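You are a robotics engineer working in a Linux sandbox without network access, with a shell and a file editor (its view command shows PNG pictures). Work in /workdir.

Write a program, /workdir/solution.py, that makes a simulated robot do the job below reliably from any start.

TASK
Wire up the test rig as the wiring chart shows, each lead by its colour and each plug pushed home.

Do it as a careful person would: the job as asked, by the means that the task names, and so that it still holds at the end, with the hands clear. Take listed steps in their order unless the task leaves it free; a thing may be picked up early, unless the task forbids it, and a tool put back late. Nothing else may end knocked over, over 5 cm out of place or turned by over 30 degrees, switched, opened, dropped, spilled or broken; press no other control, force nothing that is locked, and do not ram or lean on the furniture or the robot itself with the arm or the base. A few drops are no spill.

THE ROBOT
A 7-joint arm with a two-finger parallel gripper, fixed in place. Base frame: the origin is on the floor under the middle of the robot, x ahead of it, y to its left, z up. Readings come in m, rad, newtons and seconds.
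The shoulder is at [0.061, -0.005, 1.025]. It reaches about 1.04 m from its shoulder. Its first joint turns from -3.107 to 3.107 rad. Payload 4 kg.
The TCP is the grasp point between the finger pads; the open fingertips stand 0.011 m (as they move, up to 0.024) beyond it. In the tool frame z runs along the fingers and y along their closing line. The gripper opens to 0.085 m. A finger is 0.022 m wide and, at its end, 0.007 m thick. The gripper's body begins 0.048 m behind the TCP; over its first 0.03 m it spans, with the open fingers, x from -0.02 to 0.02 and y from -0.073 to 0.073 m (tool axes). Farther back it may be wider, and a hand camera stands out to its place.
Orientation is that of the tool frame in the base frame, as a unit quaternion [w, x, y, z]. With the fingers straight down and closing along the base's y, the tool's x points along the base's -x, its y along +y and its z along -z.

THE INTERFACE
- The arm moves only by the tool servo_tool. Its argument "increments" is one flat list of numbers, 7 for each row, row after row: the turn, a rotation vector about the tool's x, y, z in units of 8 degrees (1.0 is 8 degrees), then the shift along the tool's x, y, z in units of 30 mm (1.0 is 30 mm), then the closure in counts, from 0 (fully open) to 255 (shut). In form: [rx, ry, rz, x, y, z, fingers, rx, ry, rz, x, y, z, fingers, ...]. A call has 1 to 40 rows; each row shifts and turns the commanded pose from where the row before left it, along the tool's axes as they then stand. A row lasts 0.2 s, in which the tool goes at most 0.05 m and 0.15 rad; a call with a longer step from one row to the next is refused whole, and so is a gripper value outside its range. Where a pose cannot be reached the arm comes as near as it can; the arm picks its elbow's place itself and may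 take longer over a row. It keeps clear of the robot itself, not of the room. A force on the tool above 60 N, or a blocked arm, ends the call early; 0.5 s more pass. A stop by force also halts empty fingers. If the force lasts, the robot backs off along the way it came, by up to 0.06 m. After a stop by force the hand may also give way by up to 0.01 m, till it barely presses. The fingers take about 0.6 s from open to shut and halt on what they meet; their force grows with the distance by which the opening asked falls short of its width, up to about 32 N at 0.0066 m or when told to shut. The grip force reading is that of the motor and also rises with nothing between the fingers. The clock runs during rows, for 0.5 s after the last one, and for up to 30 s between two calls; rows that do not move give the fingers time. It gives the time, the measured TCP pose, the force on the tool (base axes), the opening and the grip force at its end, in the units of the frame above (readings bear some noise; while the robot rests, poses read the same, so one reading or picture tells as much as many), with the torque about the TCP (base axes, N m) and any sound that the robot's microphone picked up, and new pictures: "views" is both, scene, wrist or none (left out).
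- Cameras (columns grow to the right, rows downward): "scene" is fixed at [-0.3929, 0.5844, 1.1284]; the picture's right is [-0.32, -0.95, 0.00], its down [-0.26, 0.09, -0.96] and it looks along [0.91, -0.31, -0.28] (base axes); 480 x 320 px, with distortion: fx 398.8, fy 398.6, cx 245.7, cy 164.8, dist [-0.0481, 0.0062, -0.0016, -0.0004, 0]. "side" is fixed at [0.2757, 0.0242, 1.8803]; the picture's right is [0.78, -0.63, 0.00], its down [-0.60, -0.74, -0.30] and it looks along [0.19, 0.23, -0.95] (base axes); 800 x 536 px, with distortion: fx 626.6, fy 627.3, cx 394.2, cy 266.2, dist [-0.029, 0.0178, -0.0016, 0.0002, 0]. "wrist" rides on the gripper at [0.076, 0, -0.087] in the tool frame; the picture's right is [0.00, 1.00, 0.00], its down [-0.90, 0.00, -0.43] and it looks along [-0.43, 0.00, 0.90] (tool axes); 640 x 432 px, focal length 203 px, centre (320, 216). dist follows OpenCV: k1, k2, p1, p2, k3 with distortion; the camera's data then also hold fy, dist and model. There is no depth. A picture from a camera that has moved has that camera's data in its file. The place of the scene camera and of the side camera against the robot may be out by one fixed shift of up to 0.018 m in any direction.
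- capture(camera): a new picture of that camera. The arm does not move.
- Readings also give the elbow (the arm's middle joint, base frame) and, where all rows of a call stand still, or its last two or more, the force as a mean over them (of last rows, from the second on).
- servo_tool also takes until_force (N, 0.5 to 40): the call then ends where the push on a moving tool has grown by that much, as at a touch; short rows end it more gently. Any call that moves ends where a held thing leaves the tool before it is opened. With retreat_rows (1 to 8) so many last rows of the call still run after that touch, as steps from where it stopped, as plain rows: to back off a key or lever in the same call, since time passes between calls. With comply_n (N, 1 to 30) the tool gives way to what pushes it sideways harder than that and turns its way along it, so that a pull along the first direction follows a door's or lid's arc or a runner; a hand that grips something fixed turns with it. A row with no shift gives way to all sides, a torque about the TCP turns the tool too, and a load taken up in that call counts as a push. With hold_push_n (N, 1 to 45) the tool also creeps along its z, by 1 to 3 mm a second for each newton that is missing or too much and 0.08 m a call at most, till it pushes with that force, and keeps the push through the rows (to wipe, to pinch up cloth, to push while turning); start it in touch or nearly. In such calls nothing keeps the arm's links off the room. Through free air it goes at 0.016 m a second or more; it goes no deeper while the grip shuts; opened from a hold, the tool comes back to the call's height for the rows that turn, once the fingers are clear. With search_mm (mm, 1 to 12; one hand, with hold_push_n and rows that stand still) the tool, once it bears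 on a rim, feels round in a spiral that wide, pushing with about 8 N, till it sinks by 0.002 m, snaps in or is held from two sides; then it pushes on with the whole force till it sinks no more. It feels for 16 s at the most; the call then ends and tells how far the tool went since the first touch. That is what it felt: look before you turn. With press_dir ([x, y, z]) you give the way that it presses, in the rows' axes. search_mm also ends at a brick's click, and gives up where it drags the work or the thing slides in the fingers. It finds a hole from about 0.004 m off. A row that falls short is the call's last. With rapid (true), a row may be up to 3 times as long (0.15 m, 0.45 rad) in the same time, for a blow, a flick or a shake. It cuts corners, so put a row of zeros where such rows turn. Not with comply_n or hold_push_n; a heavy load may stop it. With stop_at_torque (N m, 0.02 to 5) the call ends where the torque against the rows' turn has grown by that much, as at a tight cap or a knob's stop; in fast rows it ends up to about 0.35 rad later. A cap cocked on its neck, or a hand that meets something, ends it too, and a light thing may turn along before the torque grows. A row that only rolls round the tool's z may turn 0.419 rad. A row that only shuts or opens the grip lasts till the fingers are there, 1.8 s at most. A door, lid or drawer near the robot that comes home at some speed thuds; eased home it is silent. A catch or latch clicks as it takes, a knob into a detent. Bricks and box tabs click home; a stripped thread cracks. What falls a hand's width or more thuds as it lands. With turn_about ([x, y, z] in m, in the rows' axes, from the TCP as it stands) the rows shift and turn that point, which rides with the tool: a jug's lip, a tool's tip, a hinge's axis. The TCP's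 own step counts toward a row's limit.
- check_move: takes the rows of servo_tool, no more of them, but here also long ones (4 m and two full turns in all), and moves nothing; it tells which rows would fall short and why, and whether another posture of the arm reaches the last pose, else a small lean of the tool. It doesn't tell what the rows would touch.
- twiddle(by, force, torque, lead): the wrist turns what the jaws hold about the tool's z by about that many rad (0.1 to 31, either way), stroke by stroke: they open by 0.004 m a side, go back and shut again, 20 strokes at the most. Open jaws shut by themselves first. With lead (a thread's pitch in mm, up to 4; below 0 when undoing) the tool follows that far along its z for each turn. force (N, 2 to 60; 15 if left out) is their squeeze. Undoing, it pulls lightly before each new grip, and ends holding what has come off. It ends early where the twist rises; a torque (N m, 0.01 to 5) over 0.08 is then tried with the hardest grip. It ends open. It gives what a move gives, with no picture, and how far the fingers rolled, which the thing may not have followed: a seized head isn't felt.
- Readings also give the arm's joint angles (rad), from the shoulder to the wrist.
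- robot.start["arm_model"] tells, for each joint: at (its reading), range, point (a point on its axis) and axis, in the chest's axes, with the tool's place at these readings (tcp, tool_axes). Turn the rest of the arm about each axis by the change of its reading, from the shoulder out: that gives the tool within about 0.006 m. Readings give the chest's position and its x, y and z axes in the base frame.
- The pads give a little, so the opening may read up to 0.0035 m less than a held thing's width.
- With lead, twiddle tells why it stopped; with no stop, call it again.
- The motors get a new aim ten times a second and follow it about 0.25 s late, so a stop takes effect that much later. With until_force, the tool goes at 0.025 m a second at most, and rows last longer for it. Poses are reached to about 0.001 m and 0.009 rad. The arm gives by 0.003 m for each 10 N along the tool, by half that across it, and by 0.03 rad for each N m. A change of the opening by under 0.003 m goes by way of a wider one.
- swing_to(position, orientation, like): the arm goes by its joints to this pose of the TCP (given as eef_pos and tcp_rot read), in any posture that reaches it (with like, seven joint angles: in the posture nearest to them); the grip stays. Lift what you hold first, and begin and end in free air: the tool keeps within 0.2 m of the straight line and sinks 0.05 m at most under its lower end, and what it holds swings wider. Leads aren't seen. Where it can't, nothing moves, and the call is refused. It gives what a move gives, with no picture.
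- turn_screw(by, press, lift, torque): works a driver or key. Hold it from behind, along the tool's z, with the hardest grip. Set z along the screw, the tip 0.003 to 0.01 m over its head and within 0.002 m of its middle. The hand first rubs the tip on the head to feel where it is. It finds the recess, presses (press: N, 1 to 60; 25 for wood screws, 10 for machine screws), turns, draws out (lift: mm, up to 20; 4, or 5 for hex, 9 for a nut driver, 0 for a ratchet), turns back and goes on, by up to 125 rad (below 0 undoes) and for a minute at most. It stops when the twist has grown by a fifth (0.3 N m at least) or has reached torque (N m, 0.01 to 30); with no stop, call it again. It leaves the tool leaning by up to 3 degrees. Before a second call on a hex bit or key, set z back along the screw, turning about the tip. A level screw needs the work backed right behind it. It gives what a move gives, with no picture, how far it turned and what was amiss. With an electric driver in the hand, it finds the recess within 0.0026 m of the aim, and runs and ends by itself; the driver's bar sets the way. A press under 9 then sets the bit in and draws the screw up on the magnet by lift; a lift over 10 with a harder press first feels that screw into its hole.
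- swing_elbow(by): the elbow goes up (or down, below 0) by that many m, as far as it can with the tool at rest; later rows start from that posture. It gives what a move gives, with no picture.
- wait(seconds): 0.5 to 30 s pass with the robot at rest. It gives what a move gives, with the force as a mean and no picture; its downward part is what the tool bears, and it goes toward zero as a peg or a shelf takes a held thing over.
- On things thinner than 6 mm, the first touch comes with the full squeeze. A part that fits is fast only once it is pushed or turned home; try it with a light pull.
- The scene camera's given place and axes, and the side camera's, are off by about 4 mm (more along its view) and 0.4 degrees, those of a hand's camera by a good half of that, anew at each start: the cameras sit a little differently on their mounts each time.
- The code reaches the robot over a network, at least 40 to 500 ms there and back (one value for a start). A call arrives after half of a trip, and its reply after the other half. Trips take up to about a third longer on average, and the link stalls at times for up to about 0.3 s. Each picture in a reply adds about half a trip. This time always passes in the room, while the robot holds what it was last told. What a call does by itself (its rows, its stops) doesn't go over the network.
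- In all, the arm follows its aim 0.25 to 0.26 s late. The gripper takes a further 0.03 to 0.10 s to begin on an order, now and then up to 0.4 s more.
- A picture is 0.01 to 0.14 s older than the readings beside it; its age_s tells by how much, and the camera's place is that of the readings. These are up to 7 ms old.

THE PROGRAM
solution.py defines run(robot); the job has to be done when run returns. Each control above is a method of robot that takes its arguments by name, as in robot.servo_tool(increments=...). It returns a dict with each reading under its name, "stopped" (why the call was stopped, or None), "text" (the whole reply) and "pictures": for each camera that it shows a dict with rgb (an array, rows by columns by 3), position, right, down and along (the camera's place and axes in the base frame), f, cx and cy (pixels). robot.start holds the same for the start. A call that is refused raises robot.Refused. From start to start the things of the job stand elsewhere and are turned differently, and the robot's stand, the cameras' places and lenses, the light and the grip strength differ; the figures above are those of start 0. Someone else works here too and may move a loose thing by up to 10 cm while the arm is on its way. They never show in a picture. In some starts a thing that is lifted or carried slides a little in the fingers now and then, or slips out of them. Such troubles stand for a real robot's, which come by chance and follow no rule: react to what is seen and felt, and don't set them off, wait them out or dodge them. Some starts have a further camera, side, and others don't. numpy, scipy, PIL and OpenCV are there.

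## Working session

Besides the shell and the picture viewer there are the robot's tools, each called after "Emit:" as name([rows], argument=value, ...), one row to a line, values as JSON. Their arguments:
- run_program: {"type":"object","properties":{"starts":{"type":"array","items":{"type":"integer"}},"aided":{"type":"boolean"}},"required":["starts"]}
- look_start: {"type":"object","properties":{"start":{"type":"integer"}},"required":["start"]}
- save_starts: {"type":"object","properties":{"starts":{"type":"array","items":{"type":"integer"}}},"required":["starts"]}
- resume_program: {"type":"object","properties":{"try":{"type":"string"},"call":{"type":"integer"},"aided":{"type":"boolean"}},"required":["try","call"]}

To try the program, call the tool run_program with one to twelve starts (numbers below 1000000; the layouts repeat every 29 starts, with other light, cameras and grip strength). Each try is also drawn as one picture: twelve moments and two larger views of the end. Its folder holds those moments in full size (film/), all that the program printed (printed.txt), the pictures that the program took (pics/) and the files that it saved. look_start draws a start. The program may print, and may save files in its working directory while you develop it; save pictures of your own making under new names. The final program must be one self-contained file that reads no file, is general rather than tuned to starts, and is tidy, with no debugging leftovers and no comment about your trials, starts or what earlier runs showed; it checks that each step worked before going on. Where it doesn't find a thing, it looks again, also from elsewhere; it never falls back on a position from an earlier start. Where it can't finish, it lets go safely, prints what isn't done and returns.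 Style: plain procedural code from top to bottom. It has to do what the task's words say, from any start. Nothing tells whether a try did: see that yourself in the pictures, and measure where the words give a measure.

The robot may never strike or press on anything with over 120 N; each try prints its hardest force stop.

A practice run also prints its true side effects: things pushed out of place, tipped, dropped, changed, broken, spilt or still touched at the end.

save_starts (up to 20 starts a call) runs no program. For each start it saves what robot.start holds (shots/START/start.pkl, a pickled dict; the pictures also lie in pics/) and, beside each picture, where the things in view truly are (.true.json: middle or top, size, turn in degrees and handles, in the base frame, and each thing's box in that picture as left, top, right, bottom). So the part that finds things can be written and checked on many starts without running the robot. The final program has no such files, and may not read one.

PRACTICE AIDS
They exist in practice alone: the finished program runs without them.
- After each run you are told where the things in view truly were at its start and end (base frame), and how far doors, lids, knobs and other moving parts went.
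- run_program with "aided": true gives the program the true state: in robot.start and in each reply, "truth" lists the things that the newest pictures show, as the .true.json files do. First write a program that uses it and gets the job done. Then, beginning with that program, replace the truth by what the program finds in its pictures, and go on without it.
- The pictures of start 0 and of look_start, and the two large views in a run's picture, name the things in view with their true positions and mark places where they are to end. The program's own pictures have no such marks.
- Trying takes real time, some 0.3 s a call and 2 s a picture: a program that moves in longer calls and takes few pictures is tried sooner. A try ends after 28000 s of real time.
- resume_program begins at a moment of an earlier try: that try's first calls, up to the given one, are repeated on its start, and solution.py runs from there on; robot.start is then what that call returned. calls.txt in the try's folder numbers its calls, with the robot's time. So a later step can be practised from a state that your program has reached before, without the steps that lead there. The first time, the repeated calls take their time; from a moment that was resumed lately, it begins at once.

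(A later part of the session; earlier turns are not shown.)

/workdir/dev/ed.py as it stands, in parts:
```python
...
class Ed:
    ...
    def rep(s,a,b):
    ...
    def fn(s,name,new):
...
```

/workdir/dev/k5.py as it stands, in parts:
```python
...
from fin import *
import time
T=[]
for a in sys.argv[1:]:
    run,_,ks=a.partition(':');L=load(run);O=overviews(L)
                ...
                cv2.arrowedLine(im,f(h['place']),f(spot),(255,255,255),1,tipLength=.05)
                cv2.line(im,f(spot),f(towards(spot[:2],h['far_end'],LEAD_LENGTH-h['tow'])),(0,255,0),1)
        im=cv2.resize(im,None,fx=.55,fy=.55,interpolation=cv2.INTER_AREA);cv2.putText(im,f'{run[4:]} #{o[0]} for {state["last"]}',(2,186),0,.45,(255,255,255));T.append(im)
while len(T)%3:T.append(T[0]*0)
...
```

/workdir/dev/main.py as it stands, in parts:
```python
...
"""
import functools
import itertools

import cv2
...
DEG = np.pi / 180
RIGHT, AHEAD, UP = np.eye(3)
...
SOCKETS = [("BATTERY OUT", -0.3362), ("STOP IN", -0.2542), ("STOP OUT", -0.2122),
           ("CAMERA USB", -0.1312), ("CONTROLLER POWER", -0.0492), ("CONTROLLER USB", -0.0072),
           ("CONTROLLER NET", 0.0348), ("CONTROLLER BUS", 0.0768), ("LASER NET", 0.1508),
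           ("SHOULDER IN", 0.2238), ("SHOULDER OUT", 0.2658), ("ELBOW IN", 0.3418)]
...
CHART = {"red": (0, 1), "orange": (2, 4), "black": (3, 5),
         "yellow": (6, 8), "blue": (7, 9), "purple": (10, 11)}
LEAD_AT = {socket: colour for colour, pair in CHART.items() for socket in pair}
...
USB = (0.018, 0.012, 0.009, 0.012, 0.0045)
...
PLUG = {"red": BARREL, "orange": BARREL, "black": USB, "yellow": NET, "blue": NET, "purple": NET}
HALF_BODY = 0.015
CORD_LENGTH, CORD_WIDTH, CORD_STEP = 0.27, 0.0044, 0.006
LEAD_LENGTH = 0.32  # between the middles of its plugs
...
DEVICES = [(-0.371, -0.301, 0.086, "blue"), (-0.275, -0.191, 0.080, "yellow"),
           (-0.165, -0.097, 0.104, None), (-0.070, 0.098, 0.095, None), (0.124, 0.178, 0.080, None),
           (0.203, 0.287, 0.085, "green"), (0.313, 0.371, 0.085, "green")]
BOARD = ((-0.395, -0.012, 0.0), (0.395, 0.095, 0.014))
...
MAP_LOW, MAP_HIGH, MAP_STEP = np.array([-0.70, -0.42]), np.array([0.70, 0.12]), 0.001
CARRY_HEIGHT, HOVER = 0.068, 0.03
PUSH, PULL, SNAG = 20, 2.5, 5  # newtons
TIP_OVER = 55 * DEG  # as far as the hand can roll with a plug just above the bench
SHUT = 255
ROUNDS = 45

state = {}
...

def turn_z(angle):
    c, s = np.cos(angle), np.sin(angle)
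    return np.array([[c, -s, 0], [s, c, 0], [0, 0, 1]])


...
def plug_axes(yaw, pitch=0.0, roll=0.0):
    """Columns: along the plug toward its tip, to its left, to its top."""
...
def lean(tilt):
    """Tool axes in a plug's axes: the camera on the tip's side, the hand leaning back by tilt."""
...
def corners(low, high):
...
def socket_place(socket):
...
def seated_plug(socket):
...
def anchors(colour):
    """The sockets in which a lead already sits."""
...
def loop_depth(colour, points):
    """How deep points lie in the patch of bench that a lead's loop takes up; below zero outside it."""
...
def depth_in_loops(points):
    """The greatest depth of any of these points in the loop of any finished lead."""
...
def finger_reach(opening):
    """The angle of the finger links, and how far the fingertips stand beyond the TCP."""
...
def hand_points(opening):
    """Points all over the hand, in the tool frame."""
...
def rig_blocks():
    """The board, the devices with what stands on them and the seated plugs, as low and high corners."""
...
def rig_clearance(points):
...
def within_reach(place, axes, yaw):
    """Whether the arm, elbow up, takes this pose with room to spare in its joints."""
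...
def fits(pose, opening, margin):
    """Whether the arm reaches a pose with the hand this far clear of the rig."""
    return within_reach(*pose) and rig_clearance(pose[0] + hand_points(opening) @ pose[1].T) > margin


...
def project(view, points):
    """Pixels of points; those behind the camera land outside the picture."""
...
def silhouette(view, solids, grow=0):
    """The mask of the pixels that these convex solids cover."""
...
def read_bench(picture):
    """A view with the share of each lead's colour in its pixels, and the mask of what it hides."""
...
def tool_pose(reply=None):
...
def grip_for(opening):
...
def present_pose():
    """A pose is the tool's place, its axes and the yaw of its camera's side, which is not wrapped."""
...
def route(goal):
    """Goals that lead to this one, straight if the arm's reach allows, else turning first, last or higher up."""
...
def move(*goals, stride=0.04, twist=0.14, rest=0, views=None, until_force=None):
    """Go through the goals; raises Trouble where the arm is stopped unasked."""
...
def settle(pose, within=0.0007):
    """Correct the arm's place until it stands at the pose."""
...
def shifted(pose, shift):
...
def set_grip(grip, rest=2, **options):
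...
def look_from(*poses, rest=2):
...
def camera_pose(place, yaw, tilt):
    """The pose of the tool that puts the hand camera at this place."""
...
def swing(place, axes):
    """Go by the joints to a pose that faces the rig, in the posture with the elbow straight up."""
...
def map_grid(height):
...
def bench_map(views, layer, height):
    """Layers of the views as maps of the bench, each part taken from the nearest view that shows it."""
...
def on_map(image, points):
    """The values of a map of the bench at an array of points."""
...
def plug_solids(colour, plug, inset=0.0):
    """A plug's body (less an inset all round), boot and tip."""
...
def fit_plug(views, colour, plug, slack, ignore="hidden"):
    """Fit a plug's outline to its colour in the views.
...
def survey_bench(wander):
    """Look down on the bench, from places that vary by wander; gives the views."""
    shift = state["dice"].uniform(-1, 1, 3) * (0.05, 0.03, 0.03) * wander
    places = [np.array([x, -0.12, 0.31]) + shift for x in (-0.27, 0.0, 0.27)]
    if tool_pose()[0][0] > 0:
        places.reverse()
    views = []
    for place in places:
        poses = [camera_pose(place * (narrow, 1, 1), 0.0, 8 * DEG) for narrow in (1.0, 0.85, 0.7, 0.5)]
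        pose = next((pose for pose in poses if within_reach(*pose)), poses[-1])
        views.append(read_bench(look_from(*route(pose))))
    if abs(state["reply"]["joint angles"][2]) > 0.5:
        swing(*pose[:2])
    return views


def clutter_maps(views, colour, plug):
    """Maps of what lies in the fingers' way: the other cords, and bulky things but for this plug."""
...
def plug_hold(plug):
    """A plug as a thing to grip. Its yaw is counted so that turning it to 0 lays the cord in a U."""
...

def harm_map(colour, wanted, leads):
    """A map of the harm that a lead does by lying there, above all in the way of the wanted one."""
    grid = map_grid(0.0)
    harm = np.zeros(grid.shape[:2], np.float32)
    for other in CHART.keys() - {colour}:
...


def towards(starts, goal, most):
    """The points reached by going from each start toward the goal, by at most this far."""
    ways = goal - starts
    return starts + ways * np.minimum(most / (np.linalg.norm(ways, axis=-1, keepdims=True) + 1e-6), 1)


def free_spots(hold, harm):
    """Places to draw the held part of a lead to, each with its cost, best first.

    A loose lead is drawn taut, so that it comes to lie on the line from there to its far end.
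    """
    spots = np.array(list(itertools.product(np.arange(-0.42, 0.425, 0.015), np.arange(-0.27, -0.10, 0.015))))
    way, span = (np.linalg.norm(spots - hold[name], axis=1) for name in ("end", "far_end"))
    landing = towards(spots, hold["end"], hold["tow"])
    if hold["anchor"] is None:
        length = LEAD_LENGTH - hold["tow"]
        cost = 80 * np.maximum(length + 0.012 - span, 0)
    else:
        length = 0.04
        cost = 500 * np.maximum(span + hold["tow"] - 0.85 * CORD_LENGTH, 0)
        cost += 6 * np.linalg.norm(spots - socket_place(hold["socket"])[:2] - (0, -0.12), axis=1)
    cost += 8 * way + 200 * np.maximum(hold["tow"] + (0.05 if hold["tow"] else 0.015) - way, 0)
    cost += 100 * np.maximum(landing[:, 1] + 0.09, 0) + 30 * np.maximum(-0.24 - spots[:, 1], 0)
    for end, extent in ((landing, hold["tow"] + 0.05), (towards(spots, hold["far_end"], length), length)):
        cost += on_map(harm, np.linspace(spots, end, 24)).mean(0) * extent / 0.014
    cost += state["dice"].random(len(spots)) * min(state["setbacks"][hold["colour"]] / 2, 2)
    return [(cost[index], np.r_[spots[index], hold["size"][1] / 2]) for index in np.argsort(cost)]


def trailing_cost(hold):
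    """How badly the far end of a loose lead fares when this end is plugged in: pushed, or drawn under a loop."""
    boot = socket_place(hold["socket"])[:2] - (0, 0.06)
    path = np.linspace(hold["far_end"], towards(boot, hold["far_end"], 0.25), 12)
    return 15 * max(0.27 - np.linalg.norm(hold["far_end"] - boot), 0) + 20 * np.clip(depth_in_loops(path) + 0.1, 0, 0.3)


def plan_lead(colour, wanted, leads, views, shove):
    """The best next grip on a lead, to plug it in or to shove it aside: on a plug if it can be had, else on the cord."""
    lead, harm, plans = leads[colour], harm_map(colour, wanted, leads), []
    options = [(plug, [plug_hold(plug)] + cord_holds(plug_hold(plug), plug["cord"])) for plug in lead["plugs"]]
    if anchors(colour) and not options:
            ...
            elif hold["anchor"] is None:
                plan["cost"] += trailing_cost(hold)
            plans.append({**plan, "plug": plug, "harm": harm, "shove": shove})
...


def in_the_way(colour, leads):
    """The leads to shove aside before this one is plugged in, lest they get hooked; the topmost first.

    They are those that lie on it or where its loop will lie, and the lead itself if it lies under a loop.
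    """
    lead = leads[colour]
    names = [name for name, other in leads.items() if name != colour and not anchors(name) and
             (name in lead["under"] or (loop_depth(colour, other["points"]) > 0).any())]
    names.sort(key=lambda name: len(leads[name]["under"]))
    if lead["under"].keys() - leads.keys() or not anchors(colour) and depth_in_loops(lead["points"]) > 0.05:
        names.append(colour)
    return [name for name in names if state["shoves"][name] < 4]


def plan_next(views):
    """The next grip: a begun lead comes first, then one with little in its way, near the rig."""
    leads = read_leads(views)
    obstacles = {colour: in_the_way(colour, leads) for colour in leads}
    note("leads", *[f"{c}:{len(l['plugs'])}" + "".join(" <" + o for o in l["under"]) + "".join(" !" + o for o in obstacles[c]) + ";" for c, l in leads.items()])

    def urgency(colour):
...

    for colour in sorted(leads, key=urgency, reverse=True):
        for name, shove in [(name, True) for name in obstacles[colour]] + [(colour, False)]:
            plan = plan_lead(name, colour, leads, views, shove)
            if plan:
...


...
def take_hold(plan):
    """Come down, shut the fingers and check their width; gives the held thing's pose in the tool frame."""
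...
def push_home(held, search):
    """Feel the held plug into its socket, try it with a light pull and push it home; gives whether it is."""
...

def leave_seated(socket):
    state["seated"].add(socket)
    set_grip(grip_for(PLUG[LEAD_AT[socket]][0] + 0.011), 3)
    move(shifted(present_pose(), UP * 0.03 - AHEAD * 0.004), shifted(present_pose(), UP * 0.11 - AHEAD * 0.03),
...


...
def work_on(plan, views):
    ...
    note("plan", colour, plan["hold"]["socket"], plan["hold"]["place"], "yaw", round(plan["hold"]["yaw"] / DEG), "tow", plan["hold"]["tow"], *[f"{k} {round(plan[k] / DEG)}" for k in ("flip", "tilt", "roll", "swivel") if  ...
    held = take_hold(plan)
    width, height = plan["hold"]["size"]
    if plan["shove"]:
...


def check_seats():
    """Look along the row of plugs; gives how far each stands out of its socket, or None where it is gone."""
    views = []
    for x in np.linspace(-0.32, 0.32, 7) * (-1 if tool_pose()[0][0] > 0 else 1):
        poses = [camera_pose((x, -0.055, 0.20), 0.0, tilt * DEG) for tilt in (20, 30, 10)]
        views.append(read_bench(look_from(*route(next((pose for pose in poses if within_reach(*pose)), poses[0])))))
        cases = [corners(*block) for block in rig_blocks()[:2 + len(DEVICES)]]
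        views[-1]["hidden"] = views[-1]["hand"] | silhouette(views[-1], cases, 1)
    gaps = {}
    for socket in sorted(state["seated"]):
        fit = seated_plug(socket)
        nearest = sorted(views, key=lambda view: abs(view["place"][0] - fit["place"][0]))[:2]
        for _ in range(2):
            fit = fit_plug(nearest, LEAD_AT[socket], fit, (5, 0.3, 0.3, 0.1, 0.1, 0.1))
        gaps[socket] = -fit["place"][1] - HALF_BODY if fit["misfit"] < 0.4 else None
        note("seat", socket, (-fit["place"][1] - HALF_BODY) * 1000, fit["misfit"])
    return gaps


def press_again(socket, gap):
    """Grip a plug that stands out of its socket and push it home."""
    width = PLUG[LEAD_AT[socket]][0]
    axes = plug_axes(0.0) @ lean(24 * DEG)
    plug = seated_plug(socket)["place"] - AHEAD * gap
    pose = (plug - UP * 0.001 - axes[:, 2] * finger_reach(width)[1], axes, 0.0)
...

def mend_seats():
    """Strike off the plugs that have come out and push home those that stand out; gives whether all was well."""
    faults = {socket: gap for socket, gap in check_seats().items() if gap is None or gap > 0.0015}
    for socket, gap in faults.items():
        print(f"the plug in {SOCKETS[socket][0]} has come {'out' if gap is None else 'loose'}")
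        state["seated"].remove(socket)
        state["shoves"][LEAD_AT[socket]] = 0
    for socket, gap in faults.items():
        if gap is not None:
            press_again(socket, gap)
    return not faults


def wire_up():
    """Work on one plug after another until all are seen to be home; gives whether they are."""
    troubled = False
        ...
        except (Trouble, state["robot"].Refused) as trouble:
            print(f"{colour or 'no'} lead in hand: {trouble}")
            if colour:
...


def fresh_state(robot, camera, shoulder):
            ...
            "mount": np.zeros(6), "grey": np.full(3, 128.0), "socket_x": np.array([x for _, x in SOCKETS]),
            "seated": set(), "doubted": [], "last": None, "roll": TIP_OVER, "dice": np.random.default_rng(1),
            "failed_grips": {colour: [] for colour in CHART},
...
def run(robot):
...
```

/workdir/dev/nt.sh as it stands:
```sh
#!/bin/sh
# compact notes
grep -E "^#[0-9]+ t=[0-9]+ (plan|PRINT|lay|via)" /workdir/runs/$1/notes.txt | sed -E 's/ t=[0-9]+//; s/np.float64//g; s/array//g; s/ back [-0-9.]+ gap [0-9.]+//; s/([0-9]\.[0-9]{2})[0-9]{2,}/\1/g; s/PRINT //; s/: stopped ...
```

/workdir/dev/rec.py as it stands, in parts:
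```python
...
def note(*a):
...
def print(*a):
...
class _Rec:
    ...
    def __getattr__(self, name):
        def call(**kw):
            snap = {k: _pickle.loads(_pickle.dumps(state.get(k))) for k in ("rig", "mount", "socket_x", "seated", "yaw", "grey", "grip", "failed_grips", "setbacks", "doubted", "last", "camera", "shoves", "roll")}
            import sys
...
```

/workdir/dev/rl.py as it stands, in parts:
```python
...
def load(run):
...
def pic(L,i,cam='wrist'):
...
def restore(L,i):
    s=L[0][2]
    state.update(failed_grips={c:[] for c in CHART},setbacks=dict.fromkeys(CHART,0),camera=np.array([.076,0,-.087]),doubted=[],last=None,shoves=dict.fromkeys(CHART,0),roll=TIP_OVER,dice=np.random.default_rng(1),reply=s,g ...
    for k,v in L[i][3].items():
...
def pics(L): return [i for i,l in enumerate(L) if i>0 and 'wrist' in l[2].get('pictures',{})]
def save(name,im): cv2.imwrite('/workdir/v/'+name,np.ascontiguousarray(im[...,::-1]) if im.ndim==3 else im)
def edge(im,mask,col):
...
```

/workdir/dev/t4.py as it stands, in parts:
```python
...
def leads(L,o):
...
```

View /workdir/v/a.png

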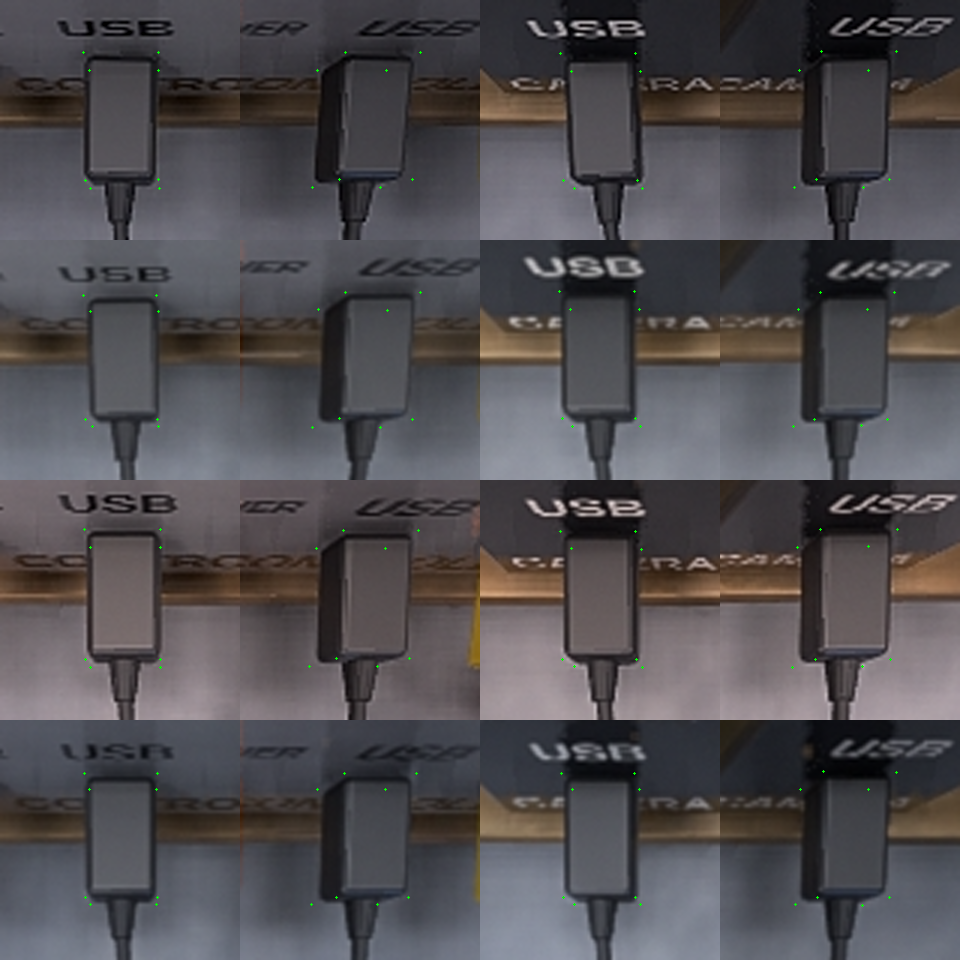

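```bash
cd /workdir/dev; cat > s2.py <<'E'
from rl import *
import glob
from multiprocessing import Pool
def job(run):
    out=[]
    L=load(run);I=[j for j in pics(L) if 'check_seats' in L[j][3]['where']]
    for g in [I[k:k+7] for k in range(0,len(I),7)]:
        restore(L,g[0]);views=[read_bench(pic(L,j)) for j in g]
        for s in (3,5):
            fit=seated_plug(s)
            near_=sorted(views,key=lambda v:abs(v['place'][0]-socket_place(s)[0]))[:2]
            top=fit['place']+corners((-0.008,-0.014,0.006),(0.008,0.015,0.006))
            for v in near_:
                v['hidden']=v['hand']|silhouette(v,[corners(*b) for b in rig_blocks()[:2+len(DEVICES)]],1)|silhouette(v,[top])
            for _ in range(2): fit=fit_plug(near_,'black',fit,(5,.3,.3,.1,.1,.1))
            out.append((s in state['seated'],s,run[9:],g[0],round((-fit['place'][1]-HALF_BODY)*1000,1),round(fit['misfit'],2)))
    return out
R=sum(Pool(8).map(job,[p.split('/')[-1] for p in glob.glob('../runs/014_*')]),[])
for k in (True,False):
  for s in (3,5): print(k,s,' '.join(f'{r[4]}/{r[5]}' + ('' if k else f'({r[2]})') for r in sorted(R) if r[0]==k and r[1]==s))
L=load('014_start117')
for j in range(418,424): print(j,L[j][3]['where'][-2:],L[j][2].get('stopped'),L[j][2].get('opening'),L[j][2].get('wrist_force'))
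E
python3 s2.py; grep "^#418.*seat [67]" ../runs/014_start117/notes.txt; nproc
```

```text
True 3 -0.5/0.0 -0.5/0.04 -0.6/0.02 -0.7/0.02 -0.4/0.03 -0.5/0.03 -0.3/0.02 -0.5/0.02 -0.4/0.03 -0.5/0.03 -0.5/0.03 -0.7/0.03 -0.6/0.02 -0.5/0.02 -0.5/0.03 -0.5/0.03 -0.2/0.02 -0.5/0.04 -0.4/0.02 -0.5/0.02 -0.7/0.03 -0.6/0.04 -0.6/0.02 -0.4/0.03 -0.5/0.03 -0.6/0.03 -0.7/0.06 1.6/2.88 -0.4/0.03 -0.5/0.01 -0.8/0.01 -0.0/0.01 -0.6/0.01 -0.3/0.0 -0.5/0.0 -0.5/0.0 -0.4/0.0
True 5 -0.1/0.05 -0.6/0.04 -0.7/0.06 -0.7/0.06 -0.8/0.06 -0.2/0.08 -0.3/0.07 -0.6/0.1 2.3/0.32 2.2/0.24 -1.0/0.01 -0.2/0.01 -0.7/0.04 -0.6/0.02 -0.7/0.0 -0.6/0.01
False 3 0.0/1.0(116) 0.0/1.0(117) 0.0/1.0(117) 0.0/1.0(117) 0.0/1.0(117) 0.0/1.0(121) 0.0/1.0(126) 0.0/1.0(126) 0.0/1.0(126)
False 5 0.0/1.0(116) 0.0/1.0(117) 0.0/1.0(117) 0.0/1.0(117) 0.0/1.0(117) 0.0/1.0(117) 0.0/1.0(117) 0.0/1.0(121) -0.6/0.11(121) -0.6/0.12(121) 2.2/0.34(121) 2.0/0.38(121) 2.4/0.4(121) -1.4/0.8(121) 2.3/0.38(121) -0.9/0.87(121) -0.7/1.18(121) -0.8/1.06(121) -0.8/0.93(121) -0.6/1.13(121) -0.8/0.96(121) -0.8/0.98(121) -0.6/1.12(121) -12.0/1.0(121) 0.0/1.0(126) 0.0/1.0(126) 0.0/1.0(126) -0.9/0.04(126) -0.8/0.04(126) 0.0/1.0(137)
418 ['move', 'servo'] None 0.0378 [-0.6, -0.5, 0.2]
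419 ['move', 'servo'] None 0.0281 [0.8, 0.1, -0.3]
420 ['move', 'servo'] None 0.0281 [0.5, -0.3, 0.3]
421 ['move', 'servo'] None 0.0281 [0.1, 0.2, 0.6]
422 ['set_grip', 'servo'] None 0.0001 [0.6, 0.5, 0.6]
423 ['set_grip', 'servo'] None 0.0242 [-0.5, -0.2, -0.5]
#418 t=1215 seat 6 0.7313 0.0203
#418 t=1215 seat 7 2.1969 0.1066
2
```

```bash
cd /workdir/dev; cat > s1.py <<'E'
from rl import *
T=[]
for run,at,s in [('014_start117',418,7),('014_start121',532,5),('014_start121',577,6),('014_start117',None,3)]:
    L=load(run);I=[j for j in pics(L) if 'check_seats' in L[j][3]['where']]
    G=[I[k:k+7] for k in range(0,len(I),7)]
    if at is None: at=int([l for l in open(f'../runs/{run}/notes.txt') if 'CAMERA USB has come' in l][0].split()[0][1:])
    g=[g for g in G if g[0]<=at][-1];restore(L,g[0]);views=[read_bench(pic(L,j)) for j in g]
    row=[]
    for v in sorted(views,key=lambda v:abs(v['place'][0]-socket_place(s)[0]))[:2]:
        c=project(v,seated_plug(s)['place']).astype(int)
        im=v['rgb'].copy()
        crop=cv2.resize(im[c[1]-50:c[1]+70,c[0]-70:c[0]+70],None,fx=2,fy=2,interpolation=cv2.INTER_CUBIC)
        for p in project(v,plug_solids('black',seated_plug(s))[0]): cv2.circle(crop,tuple(((p-c+(70.5,50.5))*2).astype(int).tolist()),1,(0,255,0),-1)
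        row.append(crop)
    T.append(np.hstack(row))
save('a.png',np.vstack([np.hstack(T[:2]),np.hstack(T[2:])]))
E
python3 s1.py
```

```text
Traceback (most recent call last):
  File "/workdir/dev/s1.py", line 6, in <module>
    if at is None: at=int([l for l in open(f'../runs/{run}/notes.txt') if 'CAMERA USB has come' in l][0].split()[0][1:])
                          ~~~~~~~~~~~~~~~~~~~~~~~~~~~~~~~~~~~~~~~~~~~~~~~~~~~~~~~~~~~~~~~~~~~~~~~~~~~^^^
IndexError: list index out of range
```

View /workdir/v/a.png

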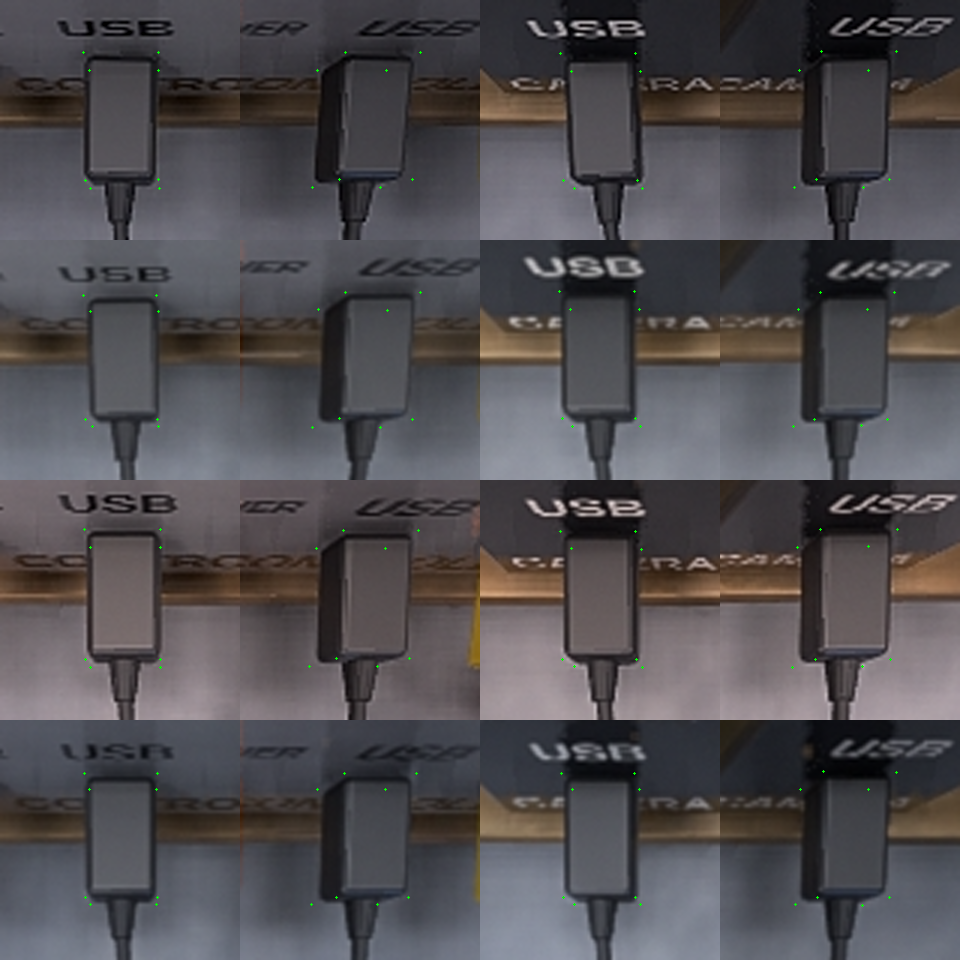

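```bash
cd /workdir/dev; grep -h "has come" ../runs/014_start117/notes.txt; grep -H " seat 3 " ../runs/014_*/notes.txt | awk '$6>0.3'; sed -i "s/,('014_start117',None,3)\]/,('014_start121',99999,5)]/" s1.py; python3 s1.py
```

```text
#418 t=1215 PRINT the plug in CONTROLLER BUS has come loose
#800 t=2376 PRINT the plug in CONTROLLER USB has come out
#800 t=2376 PRINT the plug in CONTROLLER BUS has come loose
../runs/014_start121/notes.txt:#758 t=2135 seat 3 -0.6955 0.3061
../runs/014_start121/notes.txt:#793 t=2234 seat 3 -9.1474 1.0
```

View /workdir/v/a.png

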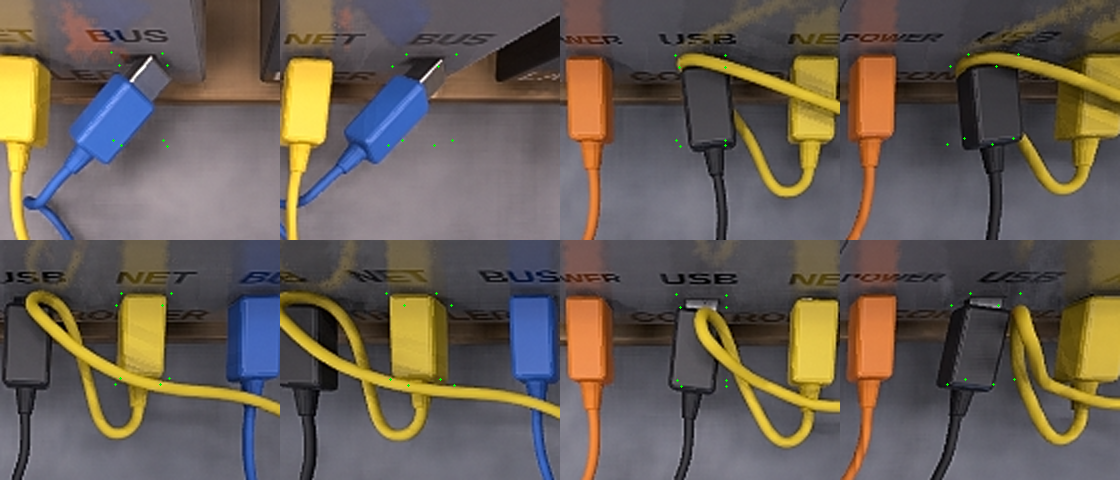

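```bash
cd /workdir/dev; cp main.py main_v2.py
cat > e5.py <<'E'
from ed import Ed
with Ed() as e:
    e.rep("import functools\nimport itertools\n", "import contextlib\nimport functools\nimport itertools\n")
    e.rep("CARRY_HEIGHT, HOVER = 0.068, 0.03\n", """# The places on which a plug may be put down.
SPOTS = np.array(list(itertools.product(np.arange(-0.42, 0.43, 0.02), np.arange(-0.28, -0.10, 0.015))))
CARRY_HEIGHT, HOVER = 0.068, 0.03
""")
    e.rep("ROUNDS = 45\n", "ROUNDS, SHOVES = 50, 5  # at most, in all and for one lead\n")
    e.rep("def turn_z(angle):", '''def length_of(vectors):
    return np.linalg.norm(vectors, axis=-1)


def turn_z(angle):''')
    e.fn("harm_map", '''
def harm_maps(colour, wanted, leads):
    """Maps of the harm that a lead does by lying there, above all in the wanted one's way, and by snagging."""
    grid = map_grid(0.0)
    lying, snags = np.zeros((2, *grid.shape[:2]), np.float32)
    for other in CHART.keys() - {colour}:
        loop = np.clip(loop_depth(other, grid) / 0.15 + 1, 0, 3).astype(np.float32)
        taken = np.zeros_like(lying)
        for point in leads[other]["points"] if other in leads else []:
            cv2.circle(taken, np.round((point - MAP_LOW) / MAP_STEP).astype(int).tolist(), 15, 1.0, -1)
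        taken = cv2.GaussianBlur(taken, (0, 0), 5)
        lying += loop * (1.5 if other == wanted or anchors(other) else 0.05) + taken * (3 if other == wanted else 0.7)
        snags += loop * (0 if other in leads else 2) + taken * 2
    return {"colour": colour, "lying": lying, "snags": snags, "soon": colour == wanted}
''')
    e.fn("towards", '''
def towards(starts, goal, most):
    """The points reached by going from each start toward the goal, by at most this far."""
    ways = goal - starts
    return starts + ways * np.minimum(most / (length_of(ways) + 1e-6), 1)[..., None]


def drag(harm, end, far_end, goal, spans):
    """The cost of carrying one end of a loose lead to a goal, and where the far end comes to lie.

    The far end follows once the lead is taut, at a span that goes from the first to the second one given.
    It snags on what it passes, and a lead that gets too slack on the way folds and twists.
    """
    cost, slack, first_span = 0, 0, length_of(end - far_end)
    for share, span in np.linspace((0, spans[0]), (1, spans[1]), 16)[1:]:
        held = end + (goal - end) * share
        slack = np.maximum(slack, np.minimum(span, first_span) - length_of(held - far_end))
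        drawn = towards(held, far_end, span)
        cost += length_of(drawn - far_end) * (10 + on_map(harm["snags"], drawn) / 0.014)
        far_end = drawn
    return cost + 15 * slack + 300 * np.maximum(slack - 0.07, 0), far_end


def plugging_cost(harm, end, far_end):
    """How badly the far ends of loose leads fare when the near ones are plugged in."""
    left, right = state["socket_x"][list(CHART[harm["colour"]])]
    x = np.where(end[..., 0] < far_end[..., 0], left, right)
    cost, far_end = drag(harm, end, far_end, np.stack([x, np.full_like(x, -0.06)], -1), (LEAD_LENGTH, CORD_LENGTH))
    return cost + on_map(harm["snags"], far_end) + 60 * np.maximum(far_end[..., 1] + 0.05, 0)


def line_cost(harm, start, end):
    return on_map(harm["lying"], np.linspace(start, end, 24)).mean(0) * length_of(end - start) / 0.014


def lying_cost(harm, end, far_end):
    """How badly loose leads lie that run straight between these ends."""
    plugging = np.minimum(plugging_cost(harm, end, far_end), plugging_cost(harm, far_end, end))
    tips = (end - far_end) * 0.08
    return line_cost(harm, end + tips, far_end - tips) + plugging * (1 if harm["soon"] else 0.3)


def shoving_cost(harm, end, far_end, spots, span):
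    """The cost of drawing a loose lead taut to each spot, and where its far end comes to lie."""
    cost, drawn = drag(harm, end, far_end, spots, (span, span))
    cost += 1.5 + 4 * length_of(spots - end) + 80 * np.maximum(span + 0.012 - length_of(spots - far_end), 0)
    return cost + 30 * np.maximum(-0.245 - spots[..., 1], 0), drawn
''')
    e.fn("free_spots", '''
def free_spots(hold, harm):
    """Places to draw the held part of a lead to, each with its cost, best first."""
    way, landing = length_of(SPOTS - hold["end"]), towards(SPOTS, hold["end"], hold["tow"])
    if hold["anchor"] is None:
        cost, far_ends = shoving_cost(harm, hold["place"][:2], hold["far_end"], SPOTS, LEAD_LENGTH - hold["tow"])
        # The lead either stays so, or its other end is shoved as well.
        again, ends = shoving_cost(harm, far_ends[:, None], SPOTS[:, None], SPOTS[::5], LEAD_LENGTH)
        again += lying_cost(harm, np.broadcast_to(SPOTS[::5], ends.shape), ends)
        cost += np.minimum(lying_cost(harm, SPOTS, far_ends), again.min(1))
    else:
        cost = 8 * way + 500 * np.maximum(length_of(SPOTS - hold["far_end"]) + hold["tow"] - 0.85 * CORD_LENGTH, 0)
        cost += 6 * length_of(SPOTS - socket_place(hold["socket"])[:2] - (0, -0.12))
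        cost += 30 * np.maximum(-0.245 - SPOTS[:, 1], 0) + line_cost(harm, SPOTS, towards(SPOTS, hold["far_end"], 0.04))
    cost += 200 * np.maximum(hold["tow"] + (0.05 if hold["tow"] else 0.015) - way, 0)
    cost += 100 * np.maximum(landing[:, 1] + 0.09, 0)
    cost += line_cost(harm, SPOTS, landing) + 3 * on_map(harm["lying"], landing)
    cost += state["dice"].random(len(SPOTS)) * min(state["setbacks"][hold["colour"]] / 2, 2)
    return [(cost[index], np.r_[SPOTS[index], hold["size"][1] / 2]) for index in np.argsort(cost)]
''')
    e.fn("trailing_cost", '''
def lies_awkwardly(colour, leads):
    """Whether a loose lead is better shoved to another place before it is plugged in."""
    if anchors(colour) or len(leads[colour]["plugs"]) < 2 or state["shoves"][colour] >= SHOVES:
        return False
    holds, harm = [plug_hold(plug) for plug in leads[colour]["plugs"]], harm_maps(colour, colour, leads)
    cost = min(plugging_cost(harm, hold["end"][None], hold["far_end"][None])[0] for hold in holds)
    note("plugging", colour, cost)
    return cost > 3.5 and cost > 1.5 + min(free_spots(hold, harm)[0][0] for hold in holds)
''')
    e.rep("harm_map(colour, wanted, leads), []", "harm_maps(colour, wanted, leads), []")
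    e.rep('''plan["cost"] += trailing_cost(hold)''', '''plan["cost"] += 1.5 * plugging_cost(harm, hold["end"][None], hold["far_end"][None])[0]''')
    e.fn("in_the_way", '''
def in_the_way(colour, leads):
    """The leads to shove aside before this one is plugged in, lest they get hooked; the topmost first.

    They are those that lie on it or where its loop will lie, those that lie on them in turn,
    and the lead itself if it lies under a loop.
    """
    lead = leads[colour]
    names = [name for name, other in leads.items()
             if name in lead["under"] or (loop_depth(colour, other["points"]) > 0).any()]
    names = [name for name in leads if name != colour and not anchors(name) and
             (name in names or any(name in leads[lower]["under"] for lower in names))]
    names.sort(key=lambda name: len(leads[name]["under"]))
    if anchors(colour):
        if lead["under"].keys() - leads.keys() and depth_in_loops(lead["plugs"][0]["place"]) > -0.1:
            names.append(colour)
    elif depth_in_loops(lead["points"]) > 0.05:
        names.append(colour)
    return [name for name in names if state["shoves"][name] < SHOVES]
''')
    e.rep('''        for name, shove in [(name, True) for name in obstacles[colour]] + [(colour, False)]:
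''', '''        shoves = obstacles[colour] or [colour] * lies_awkwardly(colour, leads)
        for name, shove in [(name, True) for name in shoves] + [(colour, False)]:
''')
    e.rep('''    return cost > 3.5 and cost > 1.5 + min(free_spots(hold, harm)[0][0] for hold in holds)''', '''    return bool(cost > 3.5 and cost > 1.5 + min(free_spots(hold, harm)[0][0] for hold in holds))''')
    e.rep('''        swing(*pose[:2])
''', '''        with contextlib.suppress(state["robot"].Refused):
            swing(*pose[:2])
''')
    # seats
    e.fn("check_seats", '''
def check_seats():
    """Look along the row of sockets; gives those whose plugs are seen to be home."""
    views = []
    for x in np.linspace(-0.32, 0.32, 7) * (-1 if tool_pose()[0][0] > 0 else 1):
        poses = [camera_pose((x, -0.055, 0.20), 0.0, tilt * DEG) for tilt in (20, 30, 10)]
        views.append(read_bench(look_from(*route(next((pose for pose in poses if within_reach(*pose)), poses[0])))))
    return {socket for socket in range(len(SOCKETS)) if looks_home(socket, views)}


def looks_home(socket, views):
    """Whether the two nearest views show a socket's plug straight in it, with no gap."""
    seat = fit = seated_plug(socket)
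    covers = [corners(*block) for block in rig_blocks()[:2 + len(DEVICES)]]
    if LEAD_AT[socket] == "black":  # its top may mirror the light
        covers.append(seat["place"] + corners((-0.0075, -0.0135, 0.006), (0.0075, 0.015, 0.006)))
    views = sorted(views, key=lambda view: abs(view["place"][0] - seat["place"][0]))[:2]
    views = [{**view, "hidden": view["hand"] | silhouette(view, covers, 1)} for view in views]
    for _ in range(2):
        fit = fit_plug(views, LEAD_AT[socket], fit, (5, 0.3, 0.3, 0.1, 0.1, 0.1))
    note("seat", socket, socket in state["seated"], (fit["place"] - seat["place"]) * 1000, np.abs(fit["axes"] - seat["axes"]).max(), fit["misfit"])
    return (fit["misfit"] < 0.25 and (np.abs(fit["place"] - seat["place"]) < (0.002, 0.0016, 0.003)).all()
            and np.abs(fit["axes"] - seat["axes"]).max() < 0.06)
''')
    e.fn("press_again", '''
def press_again(socket):
    """Feel for the plug in a socket and push it home once more; gives whether it is there and holds."""
    width = PLUG[LEAD_AT[socket]][0]
    axes = plug_axes(0.0) @ lean(24 * DEG)
    plug = seated_plug(socket)["place"]
    pose = (plug - UP * 0.001 - AHEAD * 0.002 - axes[:, 2] * finger_reach(width)[1], axes, 0.0)
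    state["grip"] = grip_for(width + 0.014)
    move(*route(shifted(pose, UP * 0.08 - AHEAD * 0.02)), shifted(pose, UP * HOVER), rest=2)
    settle(shifted(pose, UP * HOVER))
    move(pose, stride=0.003, until_force=4)
    place, axes = tool_pose()
    holds = (place[2] < pose[0][2] + 0.006 and abs(set_grip(SHUT, 4)["opening"] - width) < 0.0015
             and push_home({"place": axes.T @ (plug - place)}, 2))
    leave_socket(socket)
    return holds
''')
    e.fn("mend_seats", '''
def mend_seats():
    """Check the plugs by eye and the doubtful ones by touch; gives whether all that were home still are."""
    home = check_seats()
    doubtful = state["seated"] - home - state["felt"]
    for socket in sorted(doubtful | home - state["seated"]):
        if press_again(socket):
            state["seated"].add(socket)
            state["felt"].add(socket)
        elif socket in doubtful:
            print(f"the plug in {SOCKETS[socket][0]} has come out")
            state["seated"].remove(socket)
            state["shoves"][LEAD_AT[socket]] = 0
    return not doubtful
''')
    e.fn("leave_seated", '''
def leave_socket(socket):
    set_grip(grip_for(PLUG[LEAD_AT[socket]][0] + 0.011), 3)
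    move(shifted(present_pose(), UP * 0.03 - AHEAD * 0.004), shifted(present_pose(), UP * 0.11 - AHEAD * 0.03),
         stride=0.02)
''')
    e.rep('''            leave_seated(socket)
            return True
''', '''            print(f"the {colour} plug is in {SOCKETS[socket][0]}")
            state["seated"].add(socket)
            leave_socket(socket)
            return True
''')
    e.rep('''    held = take_hold(plan)
''', '''    state["felt"].clear()
    held = take_hold(plan)
''')
    e.rep('''"seated": set(), "doubted": []''', '''"seated": set(), "felt": set(), "doubted": []''')
    e.rep('''print(f"{colour or 'no'} lead in hand: {trouble}")''', '''print(f"trouble with the {colour} lead: {trouble}" if colour else f"trouble while looking: {trouble}")''')
    e.rep('''    return within_reach(*pose) and rig_clearance(pose[0] + hand_points(opening) @ pose[1].T) > margin''',
          '''    place, axes, _ = pose
    wrist_height = place[2] - 0.3095 * axes[2, 2]
    return wrist_height > 0.14 and within_reach(*pose) and rig_clearance(place + hand_points(opening) @ axes.T) > margin''')
    e.rep('''"""Whether the arm reaches a pose with the hand this far clear of the rig."""''', '''"""Whether the arm reaches a pose with the hand this far clear of the rig and the forearm off the bench."""''')
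E
python3 e5.py; sed -i 's/state.update(failed_grips/state.update(felt=set(),failed_grips/' rl.py; sed -i 's/"camera", "shoves", "roll")/"camera", "shoves", "roll", "felt")/' rec.py
python3 - <<'E'
import re
t=open('/workdir/dev/k5.py').read()
t=t.replace("cv2.line(im,f(spot),f(towards(spot[:2],h['far_end'],LEAD_LENGTH-h['tow'])),(0,255,0),1)","fe=drag(plan['harm'],h['place'][None,:2],h['far_end'][None],spot[None,:2],(LEAD_LENGTH-h['tow'],)*2)[1][0];cv2.line(im,f(spot),f(fe),(0,255,0),1)")
t=t.replace("        im=cv2.resize(im,None,fx=.55","            elif h['anchor'] is None:\n                g=socket_place(h['socket'])[:2]-(0,.06);fe=drag(plan['harm'],h['place'][None,:2],h['far_end'][None],g[None],(LEAD_LENGTH,CORD_LENGTH))[1][0];cv2.line(im,f(g),f(fe),(255,0,255),1)\n        im=cv2.resize(im,None,fx=.55")
t=t.replace("import time\n","import time\nM.note=lambda *a:print('  ',*a) if a[0]=='plugging' else None\n")
open('/workdir/dev/k5.py','w').write(t)
E
time python3 k5.py 014_start126:17,125,235 014_start121:68,128,248,265 014_start139:172,189,316 014_start117:17,82,298,320 014_start116:17 2>&1 | cut -c1-130
```

```text
014_start126 14 orange True ('red', 1, array([-0.02 , -0.168,  0.007]), -95, 0.0, {'flip': 0, 'tilt': 24, 'roll': 0, 'swivel': 0},
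014_start126 120 yellow True ('purple', 11, array([ 0.411, -0.11 ,  0.007]), -90, 0.0, {'flip': 0, 'tilt': 24, 'roll': 0, 'swivel'
   plugging purple 44.77703125463444
014_start126 232 purple True ('purple', 11, array([ 0.013, -0.163,  0.007]), -80, 0.0, {'flip': 0, 'tilt': 24, 'roll': 0, 'swivel'
014_start121 63 orange True ('red', 0, array([-0.303, -0.091,  0.007]), 90, 0.0, {'flip': 0, 'tilt': 24, 'roll': 0, 'swivel': 0}, 
   plugging red 24.13069377187533
014_start121 124 red True ('red', 0, array([-0.019, -0.149,  0.007]), 70, 0.0, {'flip': 0, 'tilt': 24, 'roll': 0, 'swivel': 0}, {'
014_start121 243 blue True ('yellow', 8, array([ 0.343, -0.196,  0.007]), -95, 0.0, {'flip': 0, 'tilt': 24, 'roll': 0, 'swivel': 0
014_start121 260 blue True ('yellow', 8, array([ 0.243, -0.166,  0.007]), -85, 0.0, {'flip': 0, 'tilt': 24, 'roll': 0, 'swivel': 0
014_start139 168 orange True ('red', 1, array([-0.006, -0.074,  0.007]), -90, 0.0, {'flip': 0, 'tilt': 24, 'roll': 0, 'swivel': 0}
014_start139 184 orange True ('red', 0, array([-0.016, -0.128,  0.007]), 55, 0.0, {'flip': 0, 'tilt': 24, 'roll': 0, 'swivel': 0},
   plugging red 24.825219993679898
014_start139 311 red True ('red', 0, array([-0.061, -0.194,  0.007]), 80, 0.0, {'flip': 0, 'tilt': 24, 'roll': 0, 'swivel': 0}, {'
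014_start117 14 red True ('orange', 2, array([-0.272, -0.047,  0.007]), 90, 0.0, {'flip': 0, 'tilt': 36, 'roll': 0, 'swivel': -20}
014_start117 77 yellow True ('purple', 11, array([ 0.395, -0.086,  0.007]), -90, 0.0, {'flip': 0, 'tilt': 24, 'roll': 0, 'swivel':
   plugging blue 1.3556045522867817
014_start117 293 blue False ('blue', 7, array([ 0.135, -0.185,  0.007]), 45, 0.0, {'flip': 0, 'tilt': 24, 'roll': 0, 'swivel': 0},
014_start117 317 blue False ('blue', 9, array([ 0.273, -0.241,  0.007]), -125, 0.0, {'flip': 0, 'tilt': 24, 'roll': 0, 'swivel': 0
014_start116 14 red True ('orange', 4, array([-0.156, -0.091,  0.007]), -115, 0.0, {'flip': 0, 'tilt': 24, 'roll': 0, 'swivel': 0}
real	1m16.601s
user	1m14.734s
sys	0m2.430s
```

View /workdir/v/a.png

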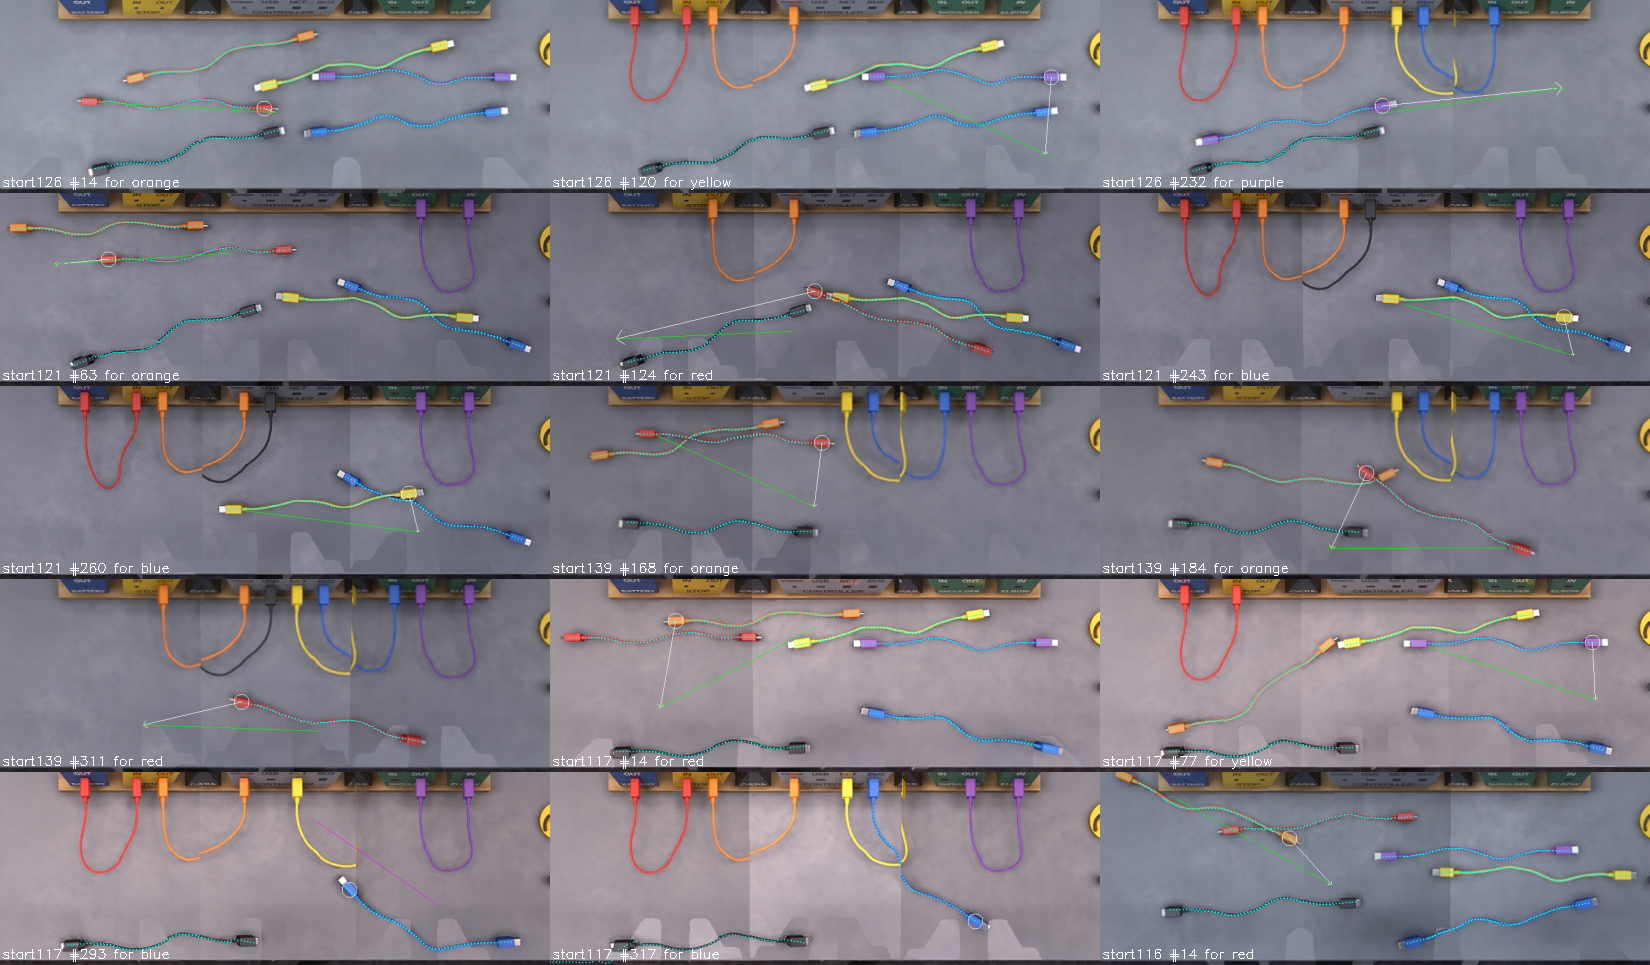

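```bash
cd /workdir/dev; cat > e5.py <<'E'
from ed import Ed
with Ed() as e:
    e.rep('''        cost += np.minimum(lying_cost(harm, SPOTS, far_ends), again.min(1))
''','''        lying = lying_cost(harm, SPOTS, far_ends)
        no_better = lying > 0.8 * lying_cost(harm, hold["end"][None], hold["far_end"][None])
        cost += np.minimum(lying, again.min(1) + 0.5) + 5 * no_better
''')
    e.rep('''    lying, snags = np.zeros((2, *grid.shape[:2]), np.float32)
''','''    lying = 2 * ((grid[..., 1] > BOARD[0][1] - 0.012) & (abs(grid[..., 0]) < BOARD[1][0] + 0.012)).astype(np.float32)
    snags = lying.copy()
''')
E
python3 e5.py; cat > s3.py <<'E'
from rl import *
import re
T=[]
for run,at in [('014_start126',237),('014_start126',103),('014_start126',35),('014_start121',128),('014_start121',265),('014_start117',275)]:
    L=load(run);restore(L,at)
    line=[l for l in open(f'../runs/{run}/notes.txt') if l.startswith(f'#{at} ') and ' plan ' in l][0]
    col=line.split()[3];p=np.array(re.search(r'\[(.*?)\]',line).group(1).split(),float);yaw=float(re.search(r'yaw (\S+)',line).group(1))*DEG
    views=[read_bench(pic(L,j)) for j in (at-1,at)]
    plug={'place':p,'axes':plug_axes(yaw)}
    c=clutter_maps(views,col,plug)
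    maps,seen=bench_map(views,lambda v:{k:v['rgb'][...,k] for k in range(3)},0.004)
    im=np.stack([maps[k] for k in range(3)],-1).astype('u1')
    edge(im,c['cords']>.3,(0,255,0));edge(im,c['bulky']>.3,(0,255,255))
    x,y=((p[:2]-MAP_LOW)/MAP_STEP).astype(int)
    T.append(cv2.resize(im[y-50:y+50,x-60:x+60][::-1],None,fx=3,fy=3,interpolation=cv2.INTER_NEAREST))
save('a.png',np.vstack([np.hstack(T[:3]),np.hstack(T[3:])]))
E
python3 s3.py
```

```text
(no output)
```

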